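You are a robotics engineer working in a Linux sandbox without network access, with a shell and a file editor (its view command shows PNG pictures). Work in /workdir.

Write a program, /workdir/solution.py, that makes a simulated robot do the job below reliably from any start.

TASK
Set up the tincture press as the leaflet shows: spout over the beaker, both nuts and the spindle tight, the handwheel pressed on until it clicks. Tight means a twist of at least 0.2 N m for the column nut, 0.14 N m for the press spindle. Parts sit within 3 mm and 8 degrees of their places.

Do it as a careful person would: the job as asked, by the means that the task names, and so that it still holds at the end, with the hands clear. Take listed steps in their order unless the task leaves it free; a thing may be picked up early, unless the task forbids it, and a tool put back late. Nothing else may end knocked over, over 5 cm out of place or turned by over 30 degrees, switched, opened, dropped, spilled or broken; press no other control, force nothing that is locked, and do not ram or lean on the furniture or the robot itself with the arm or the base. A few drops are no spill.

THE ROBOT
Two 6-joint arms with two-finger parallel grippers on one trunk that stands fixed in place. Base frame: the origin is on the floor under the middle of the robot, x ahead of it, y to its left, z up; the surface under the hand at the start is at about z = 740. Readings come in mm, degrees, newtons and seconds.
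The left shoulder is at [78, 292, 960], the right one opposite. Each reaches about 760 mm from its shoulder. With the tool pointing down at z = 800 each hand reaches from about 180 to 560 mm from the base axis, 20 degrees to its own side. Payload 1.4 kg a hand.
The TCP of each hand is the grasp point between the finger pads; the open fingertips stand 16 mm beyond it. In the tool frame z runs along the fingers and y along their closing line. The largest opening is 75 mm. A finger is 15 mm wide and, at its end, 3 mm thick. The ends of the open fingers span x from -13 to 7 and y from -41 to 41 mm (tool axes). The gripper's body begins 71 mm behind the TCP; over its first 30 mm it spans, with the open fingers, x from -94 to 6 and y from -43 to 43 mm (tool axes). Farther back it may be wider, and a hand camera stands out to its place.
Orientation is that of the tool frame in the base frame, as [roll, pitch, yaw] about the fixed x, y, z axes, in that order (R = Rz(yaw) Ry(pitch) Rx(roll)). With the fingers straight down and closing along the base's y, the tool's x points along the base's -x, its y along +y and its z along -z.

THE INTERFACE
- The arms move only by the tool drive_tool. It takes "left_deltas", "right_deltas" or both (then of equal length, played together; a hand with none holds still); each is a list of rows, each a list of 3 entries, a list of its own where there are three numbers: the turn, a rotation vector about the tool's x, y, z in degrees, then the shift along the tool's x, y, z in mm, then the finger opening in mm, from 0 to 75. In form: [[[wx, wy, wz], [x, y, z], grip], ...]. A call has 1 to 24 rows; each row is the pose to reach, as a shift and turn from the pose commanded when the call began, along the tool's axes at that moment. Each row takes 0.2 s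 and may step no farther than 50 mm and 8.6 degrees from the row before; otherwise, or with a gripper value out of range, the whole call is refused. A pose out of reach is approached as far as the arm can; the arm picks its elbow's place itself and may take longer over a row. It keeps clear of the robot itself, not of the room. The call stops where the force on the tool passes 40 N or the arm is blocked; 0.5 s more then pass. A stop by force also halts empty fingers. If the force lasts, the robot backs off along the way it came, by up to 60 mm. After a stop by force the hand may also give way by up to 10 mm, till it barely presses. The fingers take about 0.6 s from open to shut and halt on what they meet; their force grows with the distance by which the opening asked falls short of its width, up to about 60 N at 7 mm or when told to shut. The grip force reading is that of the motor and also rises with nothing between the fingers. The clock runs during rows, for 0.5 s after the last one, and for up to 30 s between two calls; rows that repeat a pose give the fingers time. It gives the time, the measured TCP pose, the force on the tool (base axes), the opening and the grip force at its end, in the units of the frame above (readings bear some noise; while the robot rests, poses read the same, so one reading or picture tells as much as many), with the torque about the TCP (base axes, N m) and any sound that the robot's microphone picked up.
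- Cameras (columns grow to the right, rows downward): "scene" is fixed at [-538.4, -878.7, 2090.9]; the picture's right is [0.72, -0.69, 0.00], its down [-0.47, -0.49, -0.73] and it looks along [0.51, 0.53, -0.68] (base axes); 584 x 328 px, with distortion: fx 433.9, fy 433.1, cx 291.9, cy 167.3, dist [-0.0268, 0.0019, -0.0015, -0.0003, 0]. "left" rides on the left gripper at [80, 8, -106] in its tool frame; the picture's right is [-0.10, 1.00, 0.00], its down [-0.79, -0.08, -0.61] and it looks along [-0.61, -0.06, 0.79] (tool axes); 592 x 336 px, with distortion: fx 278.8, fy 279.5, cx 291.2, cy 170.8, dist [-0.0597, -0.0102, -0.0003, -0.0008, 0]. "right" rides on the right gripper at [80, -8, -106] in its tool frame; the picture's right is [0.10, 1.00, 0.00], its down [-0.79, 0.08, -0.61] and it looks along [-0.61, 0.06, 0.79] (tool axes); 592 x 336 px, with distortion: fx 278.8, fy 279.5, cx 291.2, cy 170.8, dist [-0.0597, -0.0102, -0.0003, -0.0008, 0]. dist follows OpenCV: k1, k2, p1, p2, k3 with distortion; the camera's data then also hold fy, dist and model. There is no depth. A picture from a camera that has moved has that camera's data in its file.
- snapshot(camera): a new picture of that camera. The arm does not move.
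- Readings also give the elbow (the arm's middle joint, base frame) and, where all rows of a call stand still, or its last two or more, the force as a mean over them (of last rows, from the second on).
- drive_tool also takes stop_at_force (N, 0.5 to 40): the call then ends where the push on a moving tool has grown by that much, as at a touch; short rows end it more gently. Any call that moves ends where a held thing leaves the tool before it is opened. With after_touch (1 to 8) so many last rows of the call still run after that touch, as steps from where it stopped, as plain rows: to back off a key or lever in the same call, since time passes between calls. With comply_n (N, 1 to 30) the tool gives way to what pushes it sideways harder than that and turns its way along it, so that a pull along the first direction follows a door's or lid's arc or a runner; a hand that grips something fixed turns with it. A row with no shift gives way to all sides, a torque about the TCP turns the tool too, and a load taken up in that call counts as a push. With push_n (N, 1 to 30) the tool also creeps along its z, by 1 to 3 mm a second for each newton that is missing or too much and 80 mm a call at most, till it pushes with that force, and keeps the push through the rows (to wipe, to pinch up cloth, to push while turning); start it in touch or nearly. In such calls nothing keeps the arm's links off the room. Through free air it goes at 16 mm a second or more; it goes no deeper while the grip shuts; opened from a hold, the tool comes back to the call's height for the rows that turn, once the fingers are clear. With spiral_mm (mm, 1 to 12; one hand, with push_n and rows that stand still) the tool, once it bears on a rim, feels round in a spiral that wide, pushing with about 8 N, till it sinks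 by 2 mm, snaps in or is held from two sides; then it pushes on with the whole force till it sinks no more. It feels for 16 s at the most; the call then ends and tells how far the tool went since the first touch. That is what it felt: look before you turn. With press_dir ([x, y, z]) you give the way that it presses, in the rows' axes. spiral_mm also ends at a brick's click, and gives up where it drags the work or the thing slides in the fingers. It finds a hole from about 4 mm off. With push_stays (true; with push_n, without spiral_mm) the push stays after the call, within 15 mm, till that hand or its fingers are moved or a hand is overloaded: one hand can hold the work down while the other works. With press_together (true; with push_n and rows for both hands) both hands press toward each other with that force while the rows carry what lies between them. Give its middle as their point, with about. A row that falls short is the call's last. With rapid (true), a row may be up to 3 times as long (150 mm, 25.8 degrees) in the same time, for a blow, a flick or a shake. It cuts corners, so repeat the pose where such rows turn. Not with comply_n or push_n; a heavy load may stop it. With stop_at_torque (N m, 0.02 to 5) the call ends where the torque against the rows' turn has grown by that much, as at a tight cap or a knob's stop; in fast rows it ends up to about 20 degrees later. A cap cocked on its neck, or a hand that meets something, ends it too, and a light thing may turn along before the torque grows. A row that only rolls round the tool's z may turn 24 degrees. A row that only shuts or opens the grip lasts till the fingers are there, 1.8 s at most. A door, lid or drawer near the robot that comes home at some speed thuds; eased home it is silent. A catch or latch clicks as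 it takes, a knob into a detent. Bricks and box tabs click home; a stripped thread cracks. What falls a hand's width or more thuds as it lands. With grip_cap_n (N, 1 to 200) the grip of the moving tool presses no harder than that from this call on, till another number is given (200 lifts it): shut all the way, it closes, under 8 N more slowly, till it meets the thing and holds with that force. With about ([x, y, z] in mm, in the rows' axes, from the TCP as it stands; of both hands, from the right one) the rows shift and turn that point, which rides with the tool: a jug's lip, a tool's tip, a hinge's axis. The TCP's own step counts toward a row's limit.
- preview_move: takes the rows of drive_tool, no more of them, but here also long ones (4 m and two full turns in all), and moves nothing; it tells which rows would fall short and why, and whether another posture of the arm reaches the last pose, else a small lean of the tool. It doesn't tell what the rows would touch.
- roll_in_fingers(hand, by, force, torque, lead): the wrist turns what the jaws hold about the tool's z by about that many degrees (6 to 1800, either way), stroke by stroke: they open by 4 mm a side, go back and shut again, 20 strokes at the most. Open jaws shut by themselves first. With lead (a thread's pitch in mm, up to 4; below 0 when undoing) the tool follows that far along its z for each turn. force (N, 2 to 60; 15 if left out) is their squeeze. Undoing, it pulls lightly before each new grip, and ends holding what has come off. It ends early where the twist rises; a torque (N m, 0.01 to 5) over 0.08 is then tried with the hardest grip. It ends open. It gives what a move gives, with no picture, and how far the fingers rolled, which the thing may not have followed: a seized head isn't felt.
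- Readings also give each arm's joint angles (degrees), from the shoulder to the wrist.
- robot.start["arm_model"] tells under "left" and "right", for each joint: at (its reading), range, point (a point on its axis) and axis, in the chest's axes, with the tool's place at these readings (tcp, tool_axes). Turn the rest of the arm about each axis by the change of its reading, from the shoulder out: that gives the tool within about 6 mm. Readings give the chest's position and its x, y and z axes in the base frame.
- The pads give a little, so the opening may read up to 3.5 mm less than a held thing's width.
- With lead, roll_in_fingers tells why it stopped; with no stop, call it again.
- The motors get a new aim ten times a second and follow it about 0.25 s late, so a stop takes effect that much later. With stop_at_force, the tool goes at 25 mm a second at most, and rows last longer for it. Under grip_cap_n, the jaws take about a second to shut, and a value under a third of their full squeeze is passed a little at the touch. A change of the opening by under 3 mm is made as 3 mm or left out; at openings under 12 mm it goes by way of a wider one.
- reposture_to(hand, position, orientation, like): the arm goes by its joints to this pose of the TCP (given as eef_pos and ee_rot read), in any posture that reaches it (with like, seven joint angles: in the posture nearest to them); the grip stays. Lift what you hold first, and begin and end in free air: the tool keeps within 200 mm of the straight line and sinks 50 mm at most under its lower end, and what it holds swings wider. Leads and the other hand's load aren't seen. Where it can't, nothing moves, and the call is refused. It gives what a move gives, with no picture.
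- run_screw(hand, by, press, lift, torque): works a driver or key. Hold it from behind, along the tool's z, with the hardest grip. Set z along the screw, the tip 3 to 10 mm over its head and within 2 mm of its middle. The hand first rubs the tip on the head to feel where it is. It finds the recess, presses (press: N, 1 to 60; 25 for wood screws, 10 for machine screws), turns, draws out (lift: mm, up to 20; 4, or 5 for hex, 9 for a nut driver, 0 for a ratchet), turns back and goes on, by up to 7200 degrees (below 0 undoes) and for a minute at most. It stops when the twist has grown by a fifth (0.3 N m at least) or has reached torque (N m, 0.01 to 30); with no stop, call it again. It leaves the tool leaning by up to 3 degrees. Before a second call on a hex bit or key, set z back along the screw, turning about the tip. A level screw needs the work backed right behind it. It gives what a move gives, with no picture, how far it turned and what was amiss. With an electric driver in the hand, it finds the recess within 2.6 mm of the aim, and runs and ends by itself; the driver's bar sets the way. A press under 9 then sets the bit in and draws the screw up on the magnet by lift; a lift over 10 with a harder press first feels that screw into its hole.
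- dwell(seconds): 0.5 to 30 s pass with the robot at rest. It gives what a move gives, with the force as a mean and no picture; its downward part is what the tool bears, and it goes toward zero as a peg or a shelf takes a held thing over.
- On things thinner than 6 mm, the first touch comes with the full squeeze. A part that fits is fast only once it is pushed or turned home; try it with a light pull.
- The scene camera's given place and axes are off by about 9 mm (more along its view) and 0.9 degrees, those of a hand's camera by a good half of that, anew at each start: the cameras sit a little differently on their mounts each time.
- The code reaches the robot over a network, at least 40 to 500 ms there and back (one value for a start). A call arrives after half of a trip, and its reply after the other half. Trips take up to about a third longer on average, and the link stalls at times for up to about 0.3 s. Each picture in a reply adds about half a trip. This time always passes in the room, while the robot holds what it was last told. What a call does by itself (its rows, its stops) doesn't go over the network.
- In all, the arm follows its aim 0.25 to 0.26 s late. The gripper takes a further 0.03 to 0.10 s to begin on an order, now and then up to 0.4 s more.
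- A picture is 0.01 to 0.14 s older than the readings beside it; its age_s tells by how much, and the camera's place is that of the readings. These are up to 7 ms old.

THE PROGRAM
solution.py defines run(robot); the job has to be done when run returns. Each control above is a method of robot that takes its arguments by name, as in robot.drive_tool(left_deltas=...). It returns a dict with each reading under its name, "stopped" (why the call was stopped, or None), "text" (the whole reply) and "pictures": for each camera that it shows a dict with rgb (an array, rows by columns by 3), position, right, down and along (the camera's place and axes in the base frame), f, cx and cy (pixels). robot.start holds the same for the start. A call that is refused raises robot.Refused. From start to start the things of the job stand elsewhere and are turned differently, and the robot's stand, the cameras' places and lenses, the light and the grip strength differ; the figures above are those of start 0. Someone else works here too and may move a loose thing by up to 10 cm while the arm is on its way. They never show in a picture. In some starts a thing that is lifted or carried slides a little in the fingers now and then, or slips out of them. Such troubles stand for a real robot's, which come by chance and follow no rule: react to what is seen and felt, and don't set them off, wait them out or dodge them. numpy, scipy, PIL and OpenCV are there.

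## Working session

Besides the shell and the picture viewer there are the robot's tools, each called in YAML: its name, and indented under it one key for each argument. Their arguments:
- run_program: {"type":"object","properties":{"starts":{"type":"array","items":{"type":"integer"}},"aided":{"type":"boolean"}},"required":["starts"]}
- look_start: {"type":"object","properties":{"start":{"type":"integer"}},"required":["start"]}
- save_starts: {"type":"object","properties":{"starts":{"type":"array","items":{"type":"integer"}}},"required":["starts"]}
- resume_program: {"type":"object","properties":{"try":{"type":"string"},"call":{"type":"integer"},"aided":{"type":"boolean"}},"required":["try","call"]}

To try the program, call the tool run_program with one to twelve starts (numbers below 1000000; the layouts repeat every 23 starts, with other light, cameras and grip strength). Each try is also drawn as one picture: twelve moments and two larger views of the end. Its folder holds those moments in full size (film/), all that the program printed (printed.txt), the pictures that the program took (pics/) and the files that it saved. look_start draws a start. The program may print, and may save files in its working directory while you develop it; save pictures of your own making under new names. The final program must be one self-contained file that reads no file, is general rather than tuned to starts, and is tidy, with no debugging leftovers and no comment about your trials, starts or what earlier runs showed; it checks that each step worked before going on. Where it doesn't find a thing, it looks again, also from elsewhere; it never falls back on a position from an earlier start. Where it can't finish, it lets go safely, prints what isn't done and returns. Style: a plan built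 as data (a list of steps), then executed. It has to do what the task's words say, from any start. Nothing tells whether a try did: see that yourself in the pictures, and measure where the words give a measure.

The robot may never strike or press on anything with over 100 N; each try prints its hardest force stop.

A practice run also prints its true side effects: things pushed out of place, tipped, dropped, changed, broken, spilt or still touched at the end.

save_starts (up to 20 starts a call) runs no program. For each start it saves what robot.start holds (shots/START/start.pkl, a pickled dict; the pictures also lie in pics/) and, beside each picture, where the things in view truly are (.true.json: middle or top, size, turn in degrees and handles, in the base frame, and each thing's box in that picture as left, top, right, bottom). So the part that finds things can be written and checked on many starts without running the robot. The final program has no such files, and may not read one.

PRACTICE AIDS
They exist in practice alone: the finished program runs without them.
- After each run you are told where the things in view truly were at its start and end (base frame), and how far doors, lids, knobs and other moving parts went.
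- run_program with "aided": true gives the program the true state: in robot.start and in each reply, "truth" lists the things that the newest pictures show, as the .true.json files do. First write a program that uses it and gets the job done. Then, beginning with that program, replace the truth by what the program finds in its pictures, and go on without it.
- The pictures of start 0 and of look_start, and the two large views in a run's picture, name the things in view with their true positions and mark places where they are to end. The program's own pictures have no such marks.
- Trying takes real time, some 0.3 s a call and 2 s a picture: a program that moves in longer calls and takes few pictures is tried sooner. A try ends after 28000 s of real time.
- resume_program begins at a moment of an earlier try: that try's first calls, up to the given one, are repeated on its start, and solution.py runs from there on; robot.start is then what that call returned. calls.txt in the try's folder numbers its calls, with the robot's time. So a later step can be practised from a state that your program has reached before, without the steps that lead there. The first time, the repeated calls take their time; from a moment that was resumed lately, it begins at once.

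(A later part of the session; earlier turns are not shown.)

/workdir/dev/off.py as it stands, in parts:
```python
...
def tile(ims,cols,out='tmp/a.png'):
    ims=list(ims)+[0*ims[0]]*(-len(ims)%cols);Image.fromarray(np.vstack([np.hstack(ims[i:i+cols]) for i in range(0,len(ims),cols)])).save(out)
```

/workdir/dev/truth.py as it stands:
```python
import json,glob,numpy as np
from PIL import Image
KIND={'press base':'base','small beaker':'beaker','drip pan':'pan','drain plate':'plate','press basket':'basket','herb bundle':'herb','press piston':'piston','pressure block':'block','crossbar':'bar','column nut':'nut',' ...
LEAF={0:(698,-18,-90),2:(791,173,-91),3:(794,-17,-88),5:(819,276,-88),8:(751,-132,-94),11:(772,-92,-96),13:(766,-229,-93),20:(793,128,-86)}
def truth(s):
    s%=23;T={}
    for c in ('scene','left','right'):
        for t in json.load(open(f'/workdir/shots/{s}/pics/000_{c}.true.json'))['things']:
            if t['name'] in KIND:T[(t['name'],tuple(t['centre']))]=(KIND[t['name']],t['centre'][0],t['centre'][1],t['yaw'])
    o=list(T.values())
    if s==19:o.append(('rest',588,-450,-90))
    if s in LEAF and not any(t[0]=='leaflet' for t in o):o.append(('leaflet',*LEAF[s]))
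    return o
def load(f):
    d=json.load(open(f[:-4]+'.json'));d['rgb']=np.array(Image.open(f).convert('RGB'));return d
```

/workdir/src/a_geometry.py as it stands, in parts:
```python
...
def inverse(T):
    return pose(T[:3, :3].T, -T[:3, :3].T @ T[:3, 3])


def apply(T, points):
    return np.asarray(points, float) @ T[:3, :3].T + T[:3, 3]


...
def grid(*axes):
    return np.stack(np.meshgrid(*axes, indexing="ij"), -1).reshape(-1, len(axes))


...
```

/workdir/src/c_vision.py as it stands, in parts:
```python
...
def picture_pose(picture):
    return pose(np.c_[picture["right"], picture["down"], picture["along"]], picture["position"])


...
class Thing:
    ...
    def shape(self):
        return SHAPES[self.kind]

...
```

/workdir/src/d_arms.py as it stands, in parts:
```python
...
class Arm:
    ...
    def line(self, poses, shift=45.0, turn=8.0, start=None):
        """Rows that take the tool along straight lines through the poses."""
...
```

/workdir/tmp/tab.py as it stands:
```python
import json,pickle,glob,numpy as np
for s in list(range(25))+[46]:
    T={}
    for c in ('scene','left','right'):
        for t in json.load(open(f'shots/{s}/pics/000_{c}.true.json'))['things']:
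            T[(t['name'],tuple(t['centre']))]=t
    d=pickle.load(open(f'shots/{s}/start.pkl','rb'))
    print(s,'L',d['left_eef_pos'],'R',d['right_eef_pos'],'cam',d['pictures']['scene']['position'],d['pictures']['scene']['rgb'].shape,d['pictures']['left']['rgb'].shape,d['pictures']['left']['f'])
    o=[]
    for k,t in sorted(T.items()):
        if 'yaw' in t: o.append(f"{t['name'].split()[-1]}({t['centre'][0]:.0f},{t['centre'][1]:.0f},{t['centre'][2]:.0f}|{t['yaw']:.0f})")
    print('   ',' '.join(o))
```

```bash
cd /workdir && ls runs/011_start6 runs/011_start6/pics runs/011_start6/film; cat runs/011_start6/notes.txt | cut -c1-330; python tmp/tab.py
```

```text
runs/011_start6:
calls.txt
film
film.png
notes.txt
o001_survey_l.jpg
o002_hover_r.jpg
o003_around_r.jpg
o004_held_r.jpg
o005_under_l.jpg
o006_under_r.jpg
o007_under_l.jpg
o008_hover_r.jpg
o009_around_r.jpg
o010_held_r.jpg
o011_under_l.jpg
o012_under_r.jpg
o013_under_l.jpg
o014_hover_r.jpg
o015_around_r.jpg
pics
printed.txt
s001_survey.pkl
s002_hover.pkl
s003_around.pkl
s004_held.pkl
s006_under.pkl
s007_under.pkl
s008_hover.pkl
s009_around.pkl
s010_held.pkl
s012_under.pkl
s013_under.pkl
s014_hover.pkl
s015_around.pkl
solution.py

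runs/011_start6/film:
00_0s.png
01_12s.png
02_25s.png
03_37s.png
04_49s.png
05_64s.png
06_81s.png
07_99s.png
08_113s.png
09_128s.png
10_145s.png
11_159s.png

runs/011_start6/pics:
000_left.json
000_left.png
000_right.json
000_right.png
000_scene.json
000_scene.png
004_left.json
004_left.png
005_right.json
005_right.png
008_left.json
008_left.png
009_right.json
009_right.png
011_left.json
011_left.png
012_right.json
012_right.png
015_left.json
015_left.png
016_right.json
016_right.png
055_right.json
055_right.png
058_right.json
058_right.png
061_right.json
061_right.png
065_left.json
065_left.png
066_right.json
066_right.png
068_left.json
068_left.png
079_right.json
079_right.png
081_right.json
081_right.png
085_right.json
085_right.png
089_left.json
089_left.png
090_right.json
090_right.png
092_left.json
092_left.png
102_right.json
102_right.png
104_right.json
104_right.png
offsets [-0.6 -1.4  2.1 -1.9  0.3 -2.6] [ 2.6  2.4 -2.9  3.6  3.8  0.9]
dither 0 [0.02, 0.23, 0.33, -0.01, 0.11, 0.03, -0.73, 0.95, -3.3] [0.17, 0.35, 0.3, 0.13, 0.21, 0.19, 1.31, 1.05, 1.5]
dither 1 [0.09, 0.37, 0.51, 0.02, 0.16, 0.1, -1.58, 0.04, -5.19] [0.07, 0.16, 0.19, 0.08, 0.09, 0.05, 0.94, 0.22, 0.57]
dither 2 [0.08, 0.48, 0.33, 0.03, 0.16, 0.11, -0.82, -0.75, -4.99] [0.18, 0.15, 0.2, 0.17, 0.25, 0.19, 0.49, 0.76, 0.67]
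dither 3 [0.05, 0.29, 0.34, 0.05, 0.07, -0.02, -1.12, -0.08, -3.82] [0.08, 0.14, 0.09, 0.08, 0.1, 0.12, 0.3, 0.6, 0.72]
dither 4 [0.03, 0.14, 0.45, -0.02, 0.08, -0.02, -1.24, 0.45, -3.34] [0.11, 0.1, 0.24, 0.09, 0.13, 0.06, 0.98, 0.43, 0.92]
dither 5 [0.06, 0.58, 0.31, 0.06, 0.15, 0.14, -0.72, -0.2, -5.53] [0.06, 0.17, 0.23, 0.17, 0.16, 0.14, 0.76, 0.73, 0.71]
see hover # 42 k 2 wheel [ 342.7 -471.1  740. ] y55.2 t0.0 s0.86 | truth wheel [334.0, -458.0, 749.0] y54.0 t0
down # 43 t 89.6 r at [ 334.1 -464.4  758.6] err [-8.6  6.6  1.6] defl [-0.2  0.9 -0.  -2.2 -0.2 -0.5] F [-1.5, 2.2, 5.3] [-0.17, 0.18, -0.09] open 74.9 0.0
see around # 44 k 3 wheel [ 344.2 -471.   740. ] y56.7 t0.0 s0.78 | truth wheel [334.0, -458.0, 749.0] y54.0 t0
shut # 45 t 92.2 r at [ 344.3 -470.7  762.3]  defl [-0.2  0.9 -0.  -0.3 -0.3 -0.4] F [-2.2, 1.4, 3.0] [-0.01, 0.06, -0.03] open 56.5 29.5
see held # 47 k 4 wheel [ 334.1 -465.9  787.5] y56.5 t1.9 s0.79 | truth wheel [330.0, -457.0, 798.0] y55.0 t1
  in hand [ 7. -1. 24.]
lifted # 47 t 93.9 r at [ 335.7 -465.6  812.5]  defl [-0.  -1.2 -0.7  0.6  0.  -0.1] F [0.9, 0.4, -3.4] [-0.01, -0.05, -0.03] open 56.5 28.4
see under # 51 k 6 wheel [ 379.2 -105.9 1014.7] y153.1 t81.2 s0.89 | truth wheel [378.0, -124.0, 1005.0] y151.0 t82
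see under # 53 k 7 wheel [ 381.1 -106.4 1013.2] y153.4 t81.7 s0.70 | truth wheel [377.0, -124.0, 1005.0] y151.0 t82
see hover # 61 k 8 block [ 219.5 -175.7  740. ] y-180.0 t0.0 s0.21 | truth block [230.0, -182.0, 752.0] y180.0 t0
down # 62 t 122.4 r at [ 214.3 -181.4  788.5] err [-5.2 -5.8 30.5] defl [  0.4   9.    2.5 -12.7   0.2   0.4] F [0.1, -1.3, 2.3] [0.01, 0.11, 0.06] open 65.9 0.0
see around # 63 k 9 block [ 223.5 -177.7  740. ] y-180.0 t0.0 s0.00 | truth block [230.0, -182.0, 752.0] y180.0 t0
shut # 64 t 126.6 r at [ 217.2 -179.7  786.7]  defl [  0.6   8.6   2.4 -11.2   0.2   0.4] F [0.5, -0.7, 1.9] [-0.01, 0.05, -0.05] open 0.0 9.9
see held # 66 k 10 block [ 220.5 -180.3  803.5] y179.9 t1.1 s0.00 | truth block [230.0, -182.0, 752.0] y180.0 t0
  in hand [ 5.3 -2.  46.9]
lifted # 66 t 127.9 r at [ 214.8 -181.8  850.4]  defl [ 0.1 -0.4  0.5 -1.4  0.   0. ] F [0.6, -1.0, -3.4] [0.07, -0.02, 0.08] open 0.0 9.4
see under # 70 k 12 block [ 394.8  -92.2 1020.9] y171.1 t77.4 s0.15 | truth block [230.0, -182.0, 752.0] y180.0 t0
see under # 72 k 13 block [ 395.1  -91.7 1021.2] y171.7 t77.2 s0.25 | truth block [230.0, -182.0, 752.0] y180.0 t0
see hover # 80 k 14 spindle [ 259.5 -382.4  742.8] y-140.1 t83.0 s0.58 | truth spindle [288.0, -357.0, 751.0] y-139.0 t83
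down # 81 t 156.9 r at [ 288.4 -354.8  755.5] err [-19.3 -14.3  -0.2] defl [ 1.9 -0.1  0.5 -4.2 -3.2  0.7] F [-5.5, 4.0, 25.2] [-0.64, -0.02, -0.14] open 46.8 0.1
see around # 82 k 15 spindle [ 257.6 -385.2  739.6] y-140.9 t83.0 s0.45 | truth spindle [288.0, -357.0, 751.0] y-139.0 t83
  # 83 drive_tool stops so far: 1, the hardest at 40 N | stopped in row 1 (right hand): the force on the tool passed its limit at 40 N (the readings are from after the stop); the commanded pose is now the measured one
Traceback (most recent call last):
  File "solution.py", line 897, in run
    try:f(robot)
        ~^^^^^^^
  File "solution.py", line 917, in run
    jump(R,park[R]);grab(R,t,at,yaw,15,w,cap=30);G=home@inverse(t.local)
                    ~~~~^^^^^^^^^^^^^^^^^^^^^^^^
  File "solution.py", line 892, in grab
    a.run([a.aim]*5,0,grip_cap_n=cap);st(a,'shut');t.attach(a,(2,2,1.5,2,2,3))
    ~~~~~^^^^^^^^^^^^^^^^^^^^^^^^^^^^
  File "solution.py", line 751, in run
    return drive({self: (rows, grips)}, **options)
  File "solution.py", line 795, in drive
    raise Setback(reply["stopped"])
<run_path>.Setback: stopped in row 1 (right hand): the force on the tool passed its limit at 40 N (the readings are from after the stop); the commanded pose is now the measured one

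0 L [281.9, 181.0, 1031.1] R [289.6, -420.5, 971.9] cam [-538.4 -878.7 2090.9] (328, 584, 3) (336, 592, 3) 278.8
    nut(459,-140,747|-107) nut(492,-78,747|166) crossbar(377,-53,751|107) plate(221,49,745|31) pan(329,490,751|174) handwheel(542,-163,749|-32) bundle(205,248,764|132) base(457,246,842|73) basket(230,414,775|6) piston(289,238,755|96) spindle(499,-317,751|-51) block(449,415,752|32) rest(388,-300,757|-90) beaker(417,-218,760|-19) can(628,-700,1061|0)
1 L [316.8, 237.2, 974.0] R [290.5, -414.2, 971.5] cam [ 143.5   92.3 1909.9] (328, 584, 3) (336, 592, 3) 278.8
    nut(459,-165,747|-91) nut(642,39,747|-104) crossbar(599,-163,751|-8) plate(324,252,745|129) pan(329,124,751|-101) handwheel(307,-240,749|160) bundle(424,261,764|-23) base(514,48,842|-100) basket(426,437,775|-54) piston(369,611,755|-89) spindle(428,-358,751|-172) block(305,-62,752|167) rest(488,-250,757|-90) beaker(320,-152,760|-14)
2 L [292.1, 163.7, 975.6] R [282.2, -437.4, 1013.0] cam [ 120.6  343.3 2121. ] (328, 584, 3) (336, 592, 3) 278.8
    nut(438,-75,747|142) nut(622,-183,747|-74) crossbar(491,-413,751|179) plate(462,275,745|-165) pan(480,417,751|88) handwheel(752,-247,749|39) bundle(301,255,764|97) base(510,94,842|-28) basket(341,338,775|-93) piston(638,395,755|-11) spindle(405,-199,751|36) block(333,66,752|-158) rest(488,-300,757|-90) beaker(315,-173,760|21)
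3 L [271.2, 450.4, 974.9] R [296.2, -150.4, 974.9] cam [ 133.4  301.3 1804.8] (328, 584, 3) (336, 592, 3) 278.8
    nut(372,-65,747|80) nut(519,-170,747|-107) crossbar(689,-333,751|56) plate(304,-59,745|-176) pan(316,167,751|162) handwheel(313,-307,749|-81) bundle(617,270,764|-10) base(547,18,842|20) basket(534,318,775|159) piston(348,337,755|60) spindle(400,-153,751|163) block(512,226,752|28) rest(488,-350,757|-90) beaker(651,-156,760|-12)
4 L [290.1, 424.8, 1013.8] R [294.0, -156.7, 974.7] cam [ 151.7 -318.3 2184.3] (328, 584, 3) (336, 592, 3) 278.8
    nut(370,-118,747|91) nut(520,-250,747|165) crossbar(727,-391,751|90) plate(671,-67,745|-101) pan(601,209,751|104) handwheel(428,-318,749|-64) bundle(551,99,764|101) base(504,-65,842|-73) basket(622,316,775|-110) piston(452,194,755|-87) spindle(383,-215,751|-174) block(471,334,752|-9) rest(538,-400,757|-90) beaker(346,-319,760|0)
5 L [358.0, 250.7, 974.8] R [266.0, -65.3, 975.4] cam [ 267.6  110.8 1868.7] (328, 584, 3) (336, 592, 3) 278.8
    nut(440,-297,747|69) nut(577,-15,747|124) crossbar(695,-113,751|-152) plate(358,278,745|-173) pan(496,541,751|-165) handwheel(405,-35,749|-99) bundle(396,536,764|35) base(577,186,842|93) basket(642,528,775|123) piston(531,389,755|131) spindle(471,26,751|93) block(435,228,752|30) rest(538,-150,757|-90) beaker(339,196,760|-171)
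6 L [305.2, 380.3, 970.9] R [274.0, -282.8, 974.5] cam [  76.1  -29.7 2195. ] (328, 584, 3) (336, 592, 3) 278.8
    nut(581,-285,747|37) nut(589,-201,747|-50) crossbar(643,-544,751|157) plate(390,-24,745|71) pan(288,-17,751|-2) handwheel(334,-458,749|54) bundle(431,301,764|-116) base(456,-224,842|-92) basket(311,-125,775|-125) piston(484,94,755|105) spindle(288,-357,751|-139) block(230,-182,752|180) rest(438,-550,757|-90) beaker(319,-277,760|102)
7 L [269.7, -57.1, 978.0] R [160.3, -545.4, 974.1] cam [  91.8 -324.3 1865.9] (328, 584, 3) (336, 592, 3) 278.8
    nut(285,-526,747|-108) nut(491,-582,747|86) crossbar(240,-749,751|40) plate(764,-200,745|55) pan(694,-313,751|-39) handwheel(259,-362,749|-36) bundle(534,-302,764|-48) base(431,-457,842|43) basket(637,-213,775|130) piston(450,-91,755|-17) spindle(425,-632,751|-136) block(554,-194,752|45) rest(168,-663,757|-135) beaker(407,-268,760|124)
8 L [264.4, 56.1, 977.3] R [343.1, -197.4, 975.6] cam [ 163.9  101.  1844.9] (328, 584, 3) (336, 592, 3) 278.8
    nut(355,-543,747|-129) nut(597,-246,747|3) crossbar(589,-502,751|36) plate(355,294,745|87) pan(399,174,751|89) handwheel(526,-252,749|74) bundle(284,-114,764|66) leaflet(751,-132,873|-94) base(483,-76,842|-169) basket(536,345,775|-160) piston(537,152,755|-118) spindle(329,-289,751|19) block(296,88,752|-105) rest(438,-450,757|-90) beaker(265,-365,760|-138)
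9 L [344.0, 197.1, 975.2] R [260.8, -74.4, 975.0] cam [   9.7 -340.6 2202.4] (328, 584, 3) (336, 592, 3) 278.8
    nut(303,-368,747|60) nut(519,-435,747|58) crossbar(607,-455,751|-103) plate(312,409,745|-147) pan(539,172,751|-155) handwheel(337,-30,749|162) bundle(432,228,764|174) base(535,-46,842|4) basket(510,473,775|13) piston(685,271,755|-4) spindle(340,-232,751|84) block(302,208,752|-46) rest(488,-350,757|-90) beaker(394,-415,760|147)
10 L [301.5, 143.3, 974.6] R [314.2, -108.9, 975.1] cam [ 217.4 -114.5 1879.8] (328, 584, 3) (336, 592, 3) 278.8
    nut(304,-140,747|-6) nut(411,-328,747|-165) crossbar(607,-323,751|-83) plate(360,336,745|-131) pan(507,129,751|160) handwheel(361,-418,749|69) bundle(586,399,764|-16) base(508,-84,842|-138) basket(566,254,775|30) piston(461,349,755|150) spindle(337,-278,751|110) block(335,199,752|-31) rest(488,-400,757|-90) beaker(496,-271,760|-36)
11 L [297.9, 398.8, 996.1] R [333.9, -295.9, 975.2] cam [ 214.7  -70.8 1891.5] (328, 584, 3) (336, 592, 3) 278.8
    nut(287,-152,747|85) nut(575,-206,747|123) crossbar(540,-347,751|104) plate(413,131,745|91) pan(582,44,751|-99) handwheel(448,-606,749|-143) bundle(505,148,764|-7) base(408,-182,842|89) basket(409,241,775|-102) piston(694,183,755|78) spindle(710,-406,751|59) block(489,-8,752|-180) rest(488,-500,757|-90) beaker(343,-454,760|-3)
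12 L [314.6, 116.8, 975.6] R [296.9, -151.3, 974.8] cam [  34.1 -373.7 2113.7] (328, 584, 3) (336, 592, 3) 278.8
    nut(427,-479,747|-91) nut(538,-239,747|-46) crossbar(607,-290,751|-89) plate(397,118,745|15) pan(389,-9,751|-117) handwheel(409,-223,749|25) bundle(481,128,764|-10) base(573,-32,842|88) basket(377,353,775|-174) piston(677,216,755|4) spindle(378,-121,751|170) block(495,344,752|3) rest(488,-400,757|-90) beaker(352,-413,760|-69)
13 L [268.8, 49.8, 976.6] R [303.0, -252.0, 1002.0] cam [  49.7   86.3 2135. ] (328, 584, 3) (336, 592, 3) 278.8
    nut(248,-410,747|1) nut(581,-210,747|166) crossbar(471,-354,751|178) plate(361,210,745|10) pan(279,30,751|14) handwheel(316,-566,749|-92) bundle(579,172,764|86) base(411,-191,842|167) basket(475,147,775|142) piston(632,88,755|-73) spindle(313,-334,751|-22) block(573,-78,752|72) rest(438,-550,757|-90) beaker(244,-167,760|-49)
14 L [298.1, 149.2, 975.0] R [313.0, -111.9, 975.4] cam [-215.6 -906.2 2247.4] (328, 584, 3) (336, 592, 3) 278.8
    nut(320,-143,747|141) nut(573,-117,747|-86) crossbar(452,-144,751|-12) plate(350,-41,745|23) pan(390,437,751|-169) handwheel(325,-301,749|60) bundle(348,214,764|-136) base(527,39,842|-124) basket(664,403,775|160) piston(573,385,755|29) spindle(408,-427,751|-26) block(520,256,752|11) rest(488,-300,757|-90) beaker(410,-248,760|136)
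15 L [304.6, 133.6, 974.9] R [272.3, -445.6, 969.5] cam [ -49.7  793.2 1141.9] (328, 584, 3) (336, 592, 3) 278.8
    nut(376,-92,747|-155) nut(458,-322,747|-58) crossbar(686,-5,751|89) plate(724,310,745|-144) pan(590,187,751|122) handwheel(401,-195,749|12) bundle(355,204,764|-119) base(556,-10,842|-90) basket(395,404,775|44) piston(541,472,755|-179) spindle(544,-227,751|-30) block(419,28,752|104) rest(538,-350,757|-90) beaker(377,-379,760|-68)
16 L [317.5, 236.9, 974.5] R [263.7, -65.1, 1002.9] cam [ 269.   228.2 1889.7] (328, 584, 3) (336, 592, 3) 278.8
    nut(437,-99,747|67) nut(508,-230,747|140) crossbar(565,-112,751|-171) plate(397,332,745|7) pan(704,460,751|169) handwheel(367,-106,749|-3) bundle(606,424,764|51) base(553,56,842|-23) basket(577,309,775|77) piston(421,473,755|140) spindle(401,-255,751|-27) block(375,29,752|-136) rest(538,-300,757|-90) beaker(635,-333,760|47)
17 L [309.4, 126.3, 974.3] R [253.4, -471.5, 1022.4] cam [ 263.6  120.2 1839.2] (328, 584, 3) (336, 592, 3) 278.8
    nut(341,-253,747|-154) nut(673,-318,747|100) crossbar(565,-146,751|-15) plate(387,-55,745|-34) pan(657,314,751|86) handwheel(362,-185,749|101) bundle(418,235,764|155) base(601,33,842|-84) basket(550,402,775|166) piston(382,334,755|11) spindle(454,-228,751|-171) block(482,312,752|116) rest(538,-300,757|-90) beaker(439,-299,760|7)
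18 L [258.8, 463.8, 971.5] R [266.8, -462.4, 971.4] cam [ -87.7 -757.6 1912.4] (328, 584, 3) (336, 592, 3) 278.8
    nut(339,-40,747|-86) nut(661,-15,747|84) crossbar(562,-325,751|-83) plate(753,312,745|130) pan(342,190,751|174) handwheel(437,-496,749|91) bundle(534,107,764|106) base(470,-56,842|-90) basket(566,238,775|-114) piston(340,353,755|84) spindle(714,-291,751|-34) block(465,242,752|-19) rest(488,-400,757|-90) beaker(692,-378,760|67)
19 L [288.2, 419.1, 973.2] R [291.7, -162.8, 1019.8] cam [ 358.7 -110.  1840.2] (328, 584, 3) (336, 592, 3) 278.8
    nut(429,-289,747|147) nut(431,-100,747|-95) crossbar(704,-357,751|-51) plate(381,115,745|18) pan(619,73,751|135) handwheel(496,-365,749|-11) bundle(620,257,764|-139) base(614,-143,842|174) basket(731,201,775|-155) piston(500,236,755|-51) spindle(442,-214,751|6) block(467,105,752|90) beaker(460,40,760|75)
20 L [232.1, 495.2, 971.3] R [285.4, -424.0, 971.3] cam [ 163.9    5.5 1859.3] (328, 584, 3) (336, 592, 3) 278.8
    nut(388,34,747|-114) nut(622,-5,747|-114) crossbar(731,-165,751|4) plate(389,136,745|0) pan(561,331,751|-163) handwheel(380,-186,749|68) bundle(553,554,764|128) base(506,140,842|-90) basket(549,453,775|14) piston(371,265,755|-6) spindle(624,97,751|134) block(305,53,752|-76) rest(488,-200,757|-90) beaker(319,192,760|154)
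21 L [255.9, 470.8, 972.3] R [271.7, -455.2, 973.0] cam [ -33.1  143.8 2162.4] (328, 584, 3) (336, 592, 3) 278.8
    nut(385,-109,747|3) nut(624,-372,747|93) crossbar(478,-182,751|62) plate(439,476,745|-140) pan(588,197,751|36) handwheel(436,-469,749|97) bundle(668,312,764|97) base(569,10,842|-5) basket(528,359,775|-113) piston(464,193,755|1) spindle(614,-264,751|-51) block(482,264,752|-83) rest(538,-350,757|-90) beaker(644,-133,760|-131)
22 L [343.4, 196.6, 975.3] R [273.7, -442.6, 971.9] cam [ 194.8  762.9 1528.7] (328, 584, 3) (336, 592, 3) 278.8
    nut(332,-35,747|104) nut(439,132,747|65) crossbar(705,-308,751|-18) plate(318,54,745|140) pan(627,229,751|96) handwheel(422,-296,749|-22) bundle(438,359,764|-169) base(574,8,842|-178) basket(377,511,775|-162) piston(572,370,755|-56) spindle(426,-39,751|112) block(365,188,752|43) rest(538,-300,757|-90) beaker(364,-207,760|126)
23 L [316.9, 236.1, 1007.4] R [286.8, -419.0, 972.4] cam [ 115.5  -97.2 1856.4] (328, 584, 3) (336, 592, 3) 278.8
    nut(459,-140,747|-107) nut(492,-78,747|166) crossbar(377,-53,751|107) plate(221,49,745|31) pan(329,490,751|174) handwheel(542,-163,749|-32) bundle(205,248,764|132) base(457,246,842|73) basket(230,414,775|6) piston(289,238,755|96) spindle(499,-317,751|-51) block(449,415,752|32) rest(388,-300,757|-90) beaker(417,-218,760|-19) can(628,-700,1061|0)
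24 L [330.3, 217.1, 974.0] R [290.0, -414.2, 971.6] cam [-101.7    5.3 2193.1] (328, 584, 3) (336, 592, 3) 278.8
    nut(459,-165,747|-91) nut(642,39,747|-104) crossbar(599,-163,751|-8) plate(324,252,745|129) pan(329,124,751|-101) handwheel(307,-240,749|160) bundle(424,261,764|-23) base(514,48,842|-100) basket(426,437,775|-54) piston(369,611,755|-89) spindle(428,-358,751|-172) block(305,-62,752|167) rest(488,-250,757|-90) beaker(320,-152,760|-14)
46 L [323.6, 226.8, 975.0] R [289.8, -420.7, 999.8] cam [ 123.4 -217.9 1829.9] (328, 584, 3) (336, 592, 3) 278.8
    nut(459,-140,747|-107) nut(492,-78,747|166) crossbar(377,-53,751|107) plate(221,49,745|31) pan(329,490,751|174) handwheel(542,-163,749|-32) bundle(205,248,764|132) base(457,246,842|73) basket(230,414,775|6) piston(289,238,755|96) spindle(499,-317,751|-51) block(449,415,752|32) rest(388,-300,757|-90) beaker(417,-218,760|-19) can(628,-700,1061|0)
```

View /workdir/start0/pics/000_scene.png

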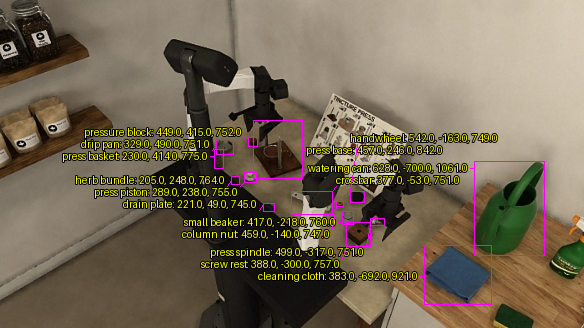

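```bash
cd /workdir && python -c "
from PIL import Image
import glob
for f in ['runs/011_start6/film/08_113s.png','runs/011_start6/film/10_145s.png']:
    print(Image.open(f).size)
a=Image.open('runs/011_start6/film/09_128s.png');a.save('tmp/a.png')
"; cat shots/18/pics/000_scene.true.json | python -c "
import json,sys
d=json.load(sys.stdin)
for t in d['things']:print({k:v for k,v in t.items() if k!='box'})
" | cut -c1-260
```

```text
(640, 400)
(640, 400)
{'name': 'press base', 'centre': [470.0, -56.0, 842.0], 'size': [200.0, 156.0, 205.0], 'yaw': -90.0, 'tilt': 0, 'foot_top_z': [740.0, 945.0]}
{'name': 'small beaker', 'centre': [692.0, -378.0, 760.0], 'size': [40.0, 40.0, 40.0], 'yaw': 67.0, 'tilt': 0, 'foot_top_z': [740.0, 780.0]}
{'name': 'drip pan', 'centre': [342.0, 190.0, 751.0], 'size': [76.0, 100.0, 22.0], 'yaw': 174.0, 'tilt': 0, 'foot_top_z': [740.0, 762.0], 'handles': [[346.0, 227.0, 751.0]]}
{'name': 'drain plate', 'centre': [753.0, 312.0, 745.0], 'size': [53.0, 53.0, 10.0], 'yaw': 130.0, 'tilt': 0, 'foot_top_z': [740.0, 750.0]}
{'name': 'press basket', 'centre': [566.0, 238.0, 775.0], 'size': [58.0, 58.0, 70.0], 'yaw': -114.0, 'tilt': 0, 'foot_top_z': [740.0, 810.0]}
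{'name': 'herb bundle', 'centre': [534.0, 107.0, 764.0], 'size': [48.0, 49.0, 48.0], 'yaw': 106.0, 'tilt': 0, 'foot_top_z': [740.0, 788.0]}
{'name': 'press piston', 'centre': [340.0, 353.0, 755.0], 'size': [53.0, 53.0, 30.0], 'yaw': 84.0, 'tilt': 0, 'foot_top_z': [740.0, 769.0]}
{'name': 'pressure block', 'centre': [465.0, 242.0, 752.0], 'size': [44.0, 44.0, 24.0], 'yaw': -19.0, 'tilt': 0, 'foot_top_z': [740.0, 764.0]}
{'name': 'crossbar', 'centre': [562.0, -325.0, 751.0], 'size': [176.0, 30.0, 22.0], 'yaw': -83.0, 'tilt': 0, 'foot_top_z': [740.0, 762.0]}
{'name': 'column nut', 'centre': [661.0, -15.0, 747.0], 'size': [28.0, 28.0, 14.0], 'yaw': 84.0, 'tilt': 0, 'foot_top_z': [740.0, 754.0]}
{'name': 'column nut', 'centre': [339.0, -40.0, 747.0], 'size': [28.0, 28.0, 14.0], 'yaw': -86.0, 'tilt': 0, 'foot_top_z': [740.0, 754.0]}
{'name': 'press spindle', 'centre': [714.0, -291.0, 751.0], 'size': [26.0, 26.0, 85.0], 'yaw': -34.0, 'tilt': 83, 'foot_top_z': [733.0, 768.0]}
{'name': 'handwheel', 'centre': [437.0, -496.0, 749.0], 'size': [58.0, 58.0, 18.0], 'yaw': 91.0, 'tilt': 0, 'foot_top_z': [740.0, 758.0]}
{'name': 'screw rest', 'centre': [488.0, -400.0, 757.0], 'size': [64.0, 64.0, 34.0], 'yaw': -90.0, 'tilt': 0, 'foot_top_z': [740.0, 774.0]}
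{'name': 'cleaning cloth', 'centre': [483.0, -792.0, 921.0], 'corners': [[562.0, -718.0, 918.0], [394.0, -732.0, 922.0], [411.0, -865.0, 937.0], [554.0, -866.0, 914.0]], 'top_z': 945.0, 'own_corners': [[413.0, -714.0, 913.0], [409.0, -724.0, 919.0], [394.0, -7
```

View /workdir/tmp/a.png

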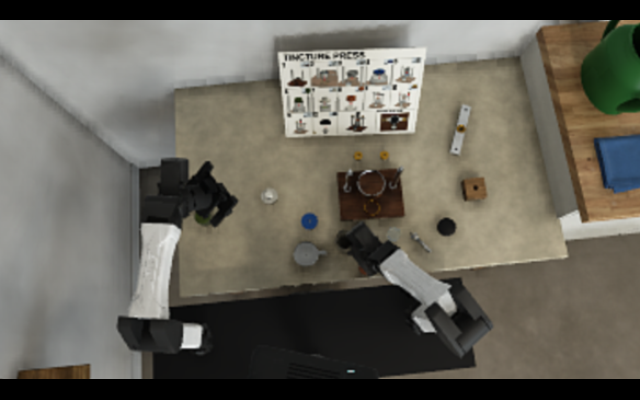

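```bash
cd /workdir && cat > tmp/t.py <<'E'
import sys;sys.path.insert(0,'dev')
from off import *
ims=[]
for s in (6,0,15,18,14,22):
    p=load(f'shots/{s}/pics/000_scene.png');C=inverse(picture_pose(p));S=3
    im=cv2.resize((255*(p['rgb']/255.)**.5).astype(np.uint8),None,fx=S,fy=S,interpolation=cv2.INTER_CUBIC)
    def px(P):
        l=apply(C,P);return ((l[:,:2]/l[:,2:]*p['f']+[p['cx'],p['cy']]+.5)*S).astype(int)
    c=grid([-130,130],[-380,380],[873,893]);u=px(c)
    for i,j in itertools.combinations(range(8),2):
        if np.count_nonzero(c[i]!=c[j])==1:cv2.line(im,tuple(u[i].tolist()),tuple(u[j].tolist()),(255,255,0),1)
    m=px(np.array([[60,0,890.]]))[0];x0=int(np.clip(m[0]-400,0,im.shape[1]-800));y0=int(np.clip(m[1]-220,0,im.shape[0]-440))
    ims.append(im[y0:y0+440,x0:x0+800])
tile(ims,2)
E
python tmp/t.py
```

```text
(no output)
```

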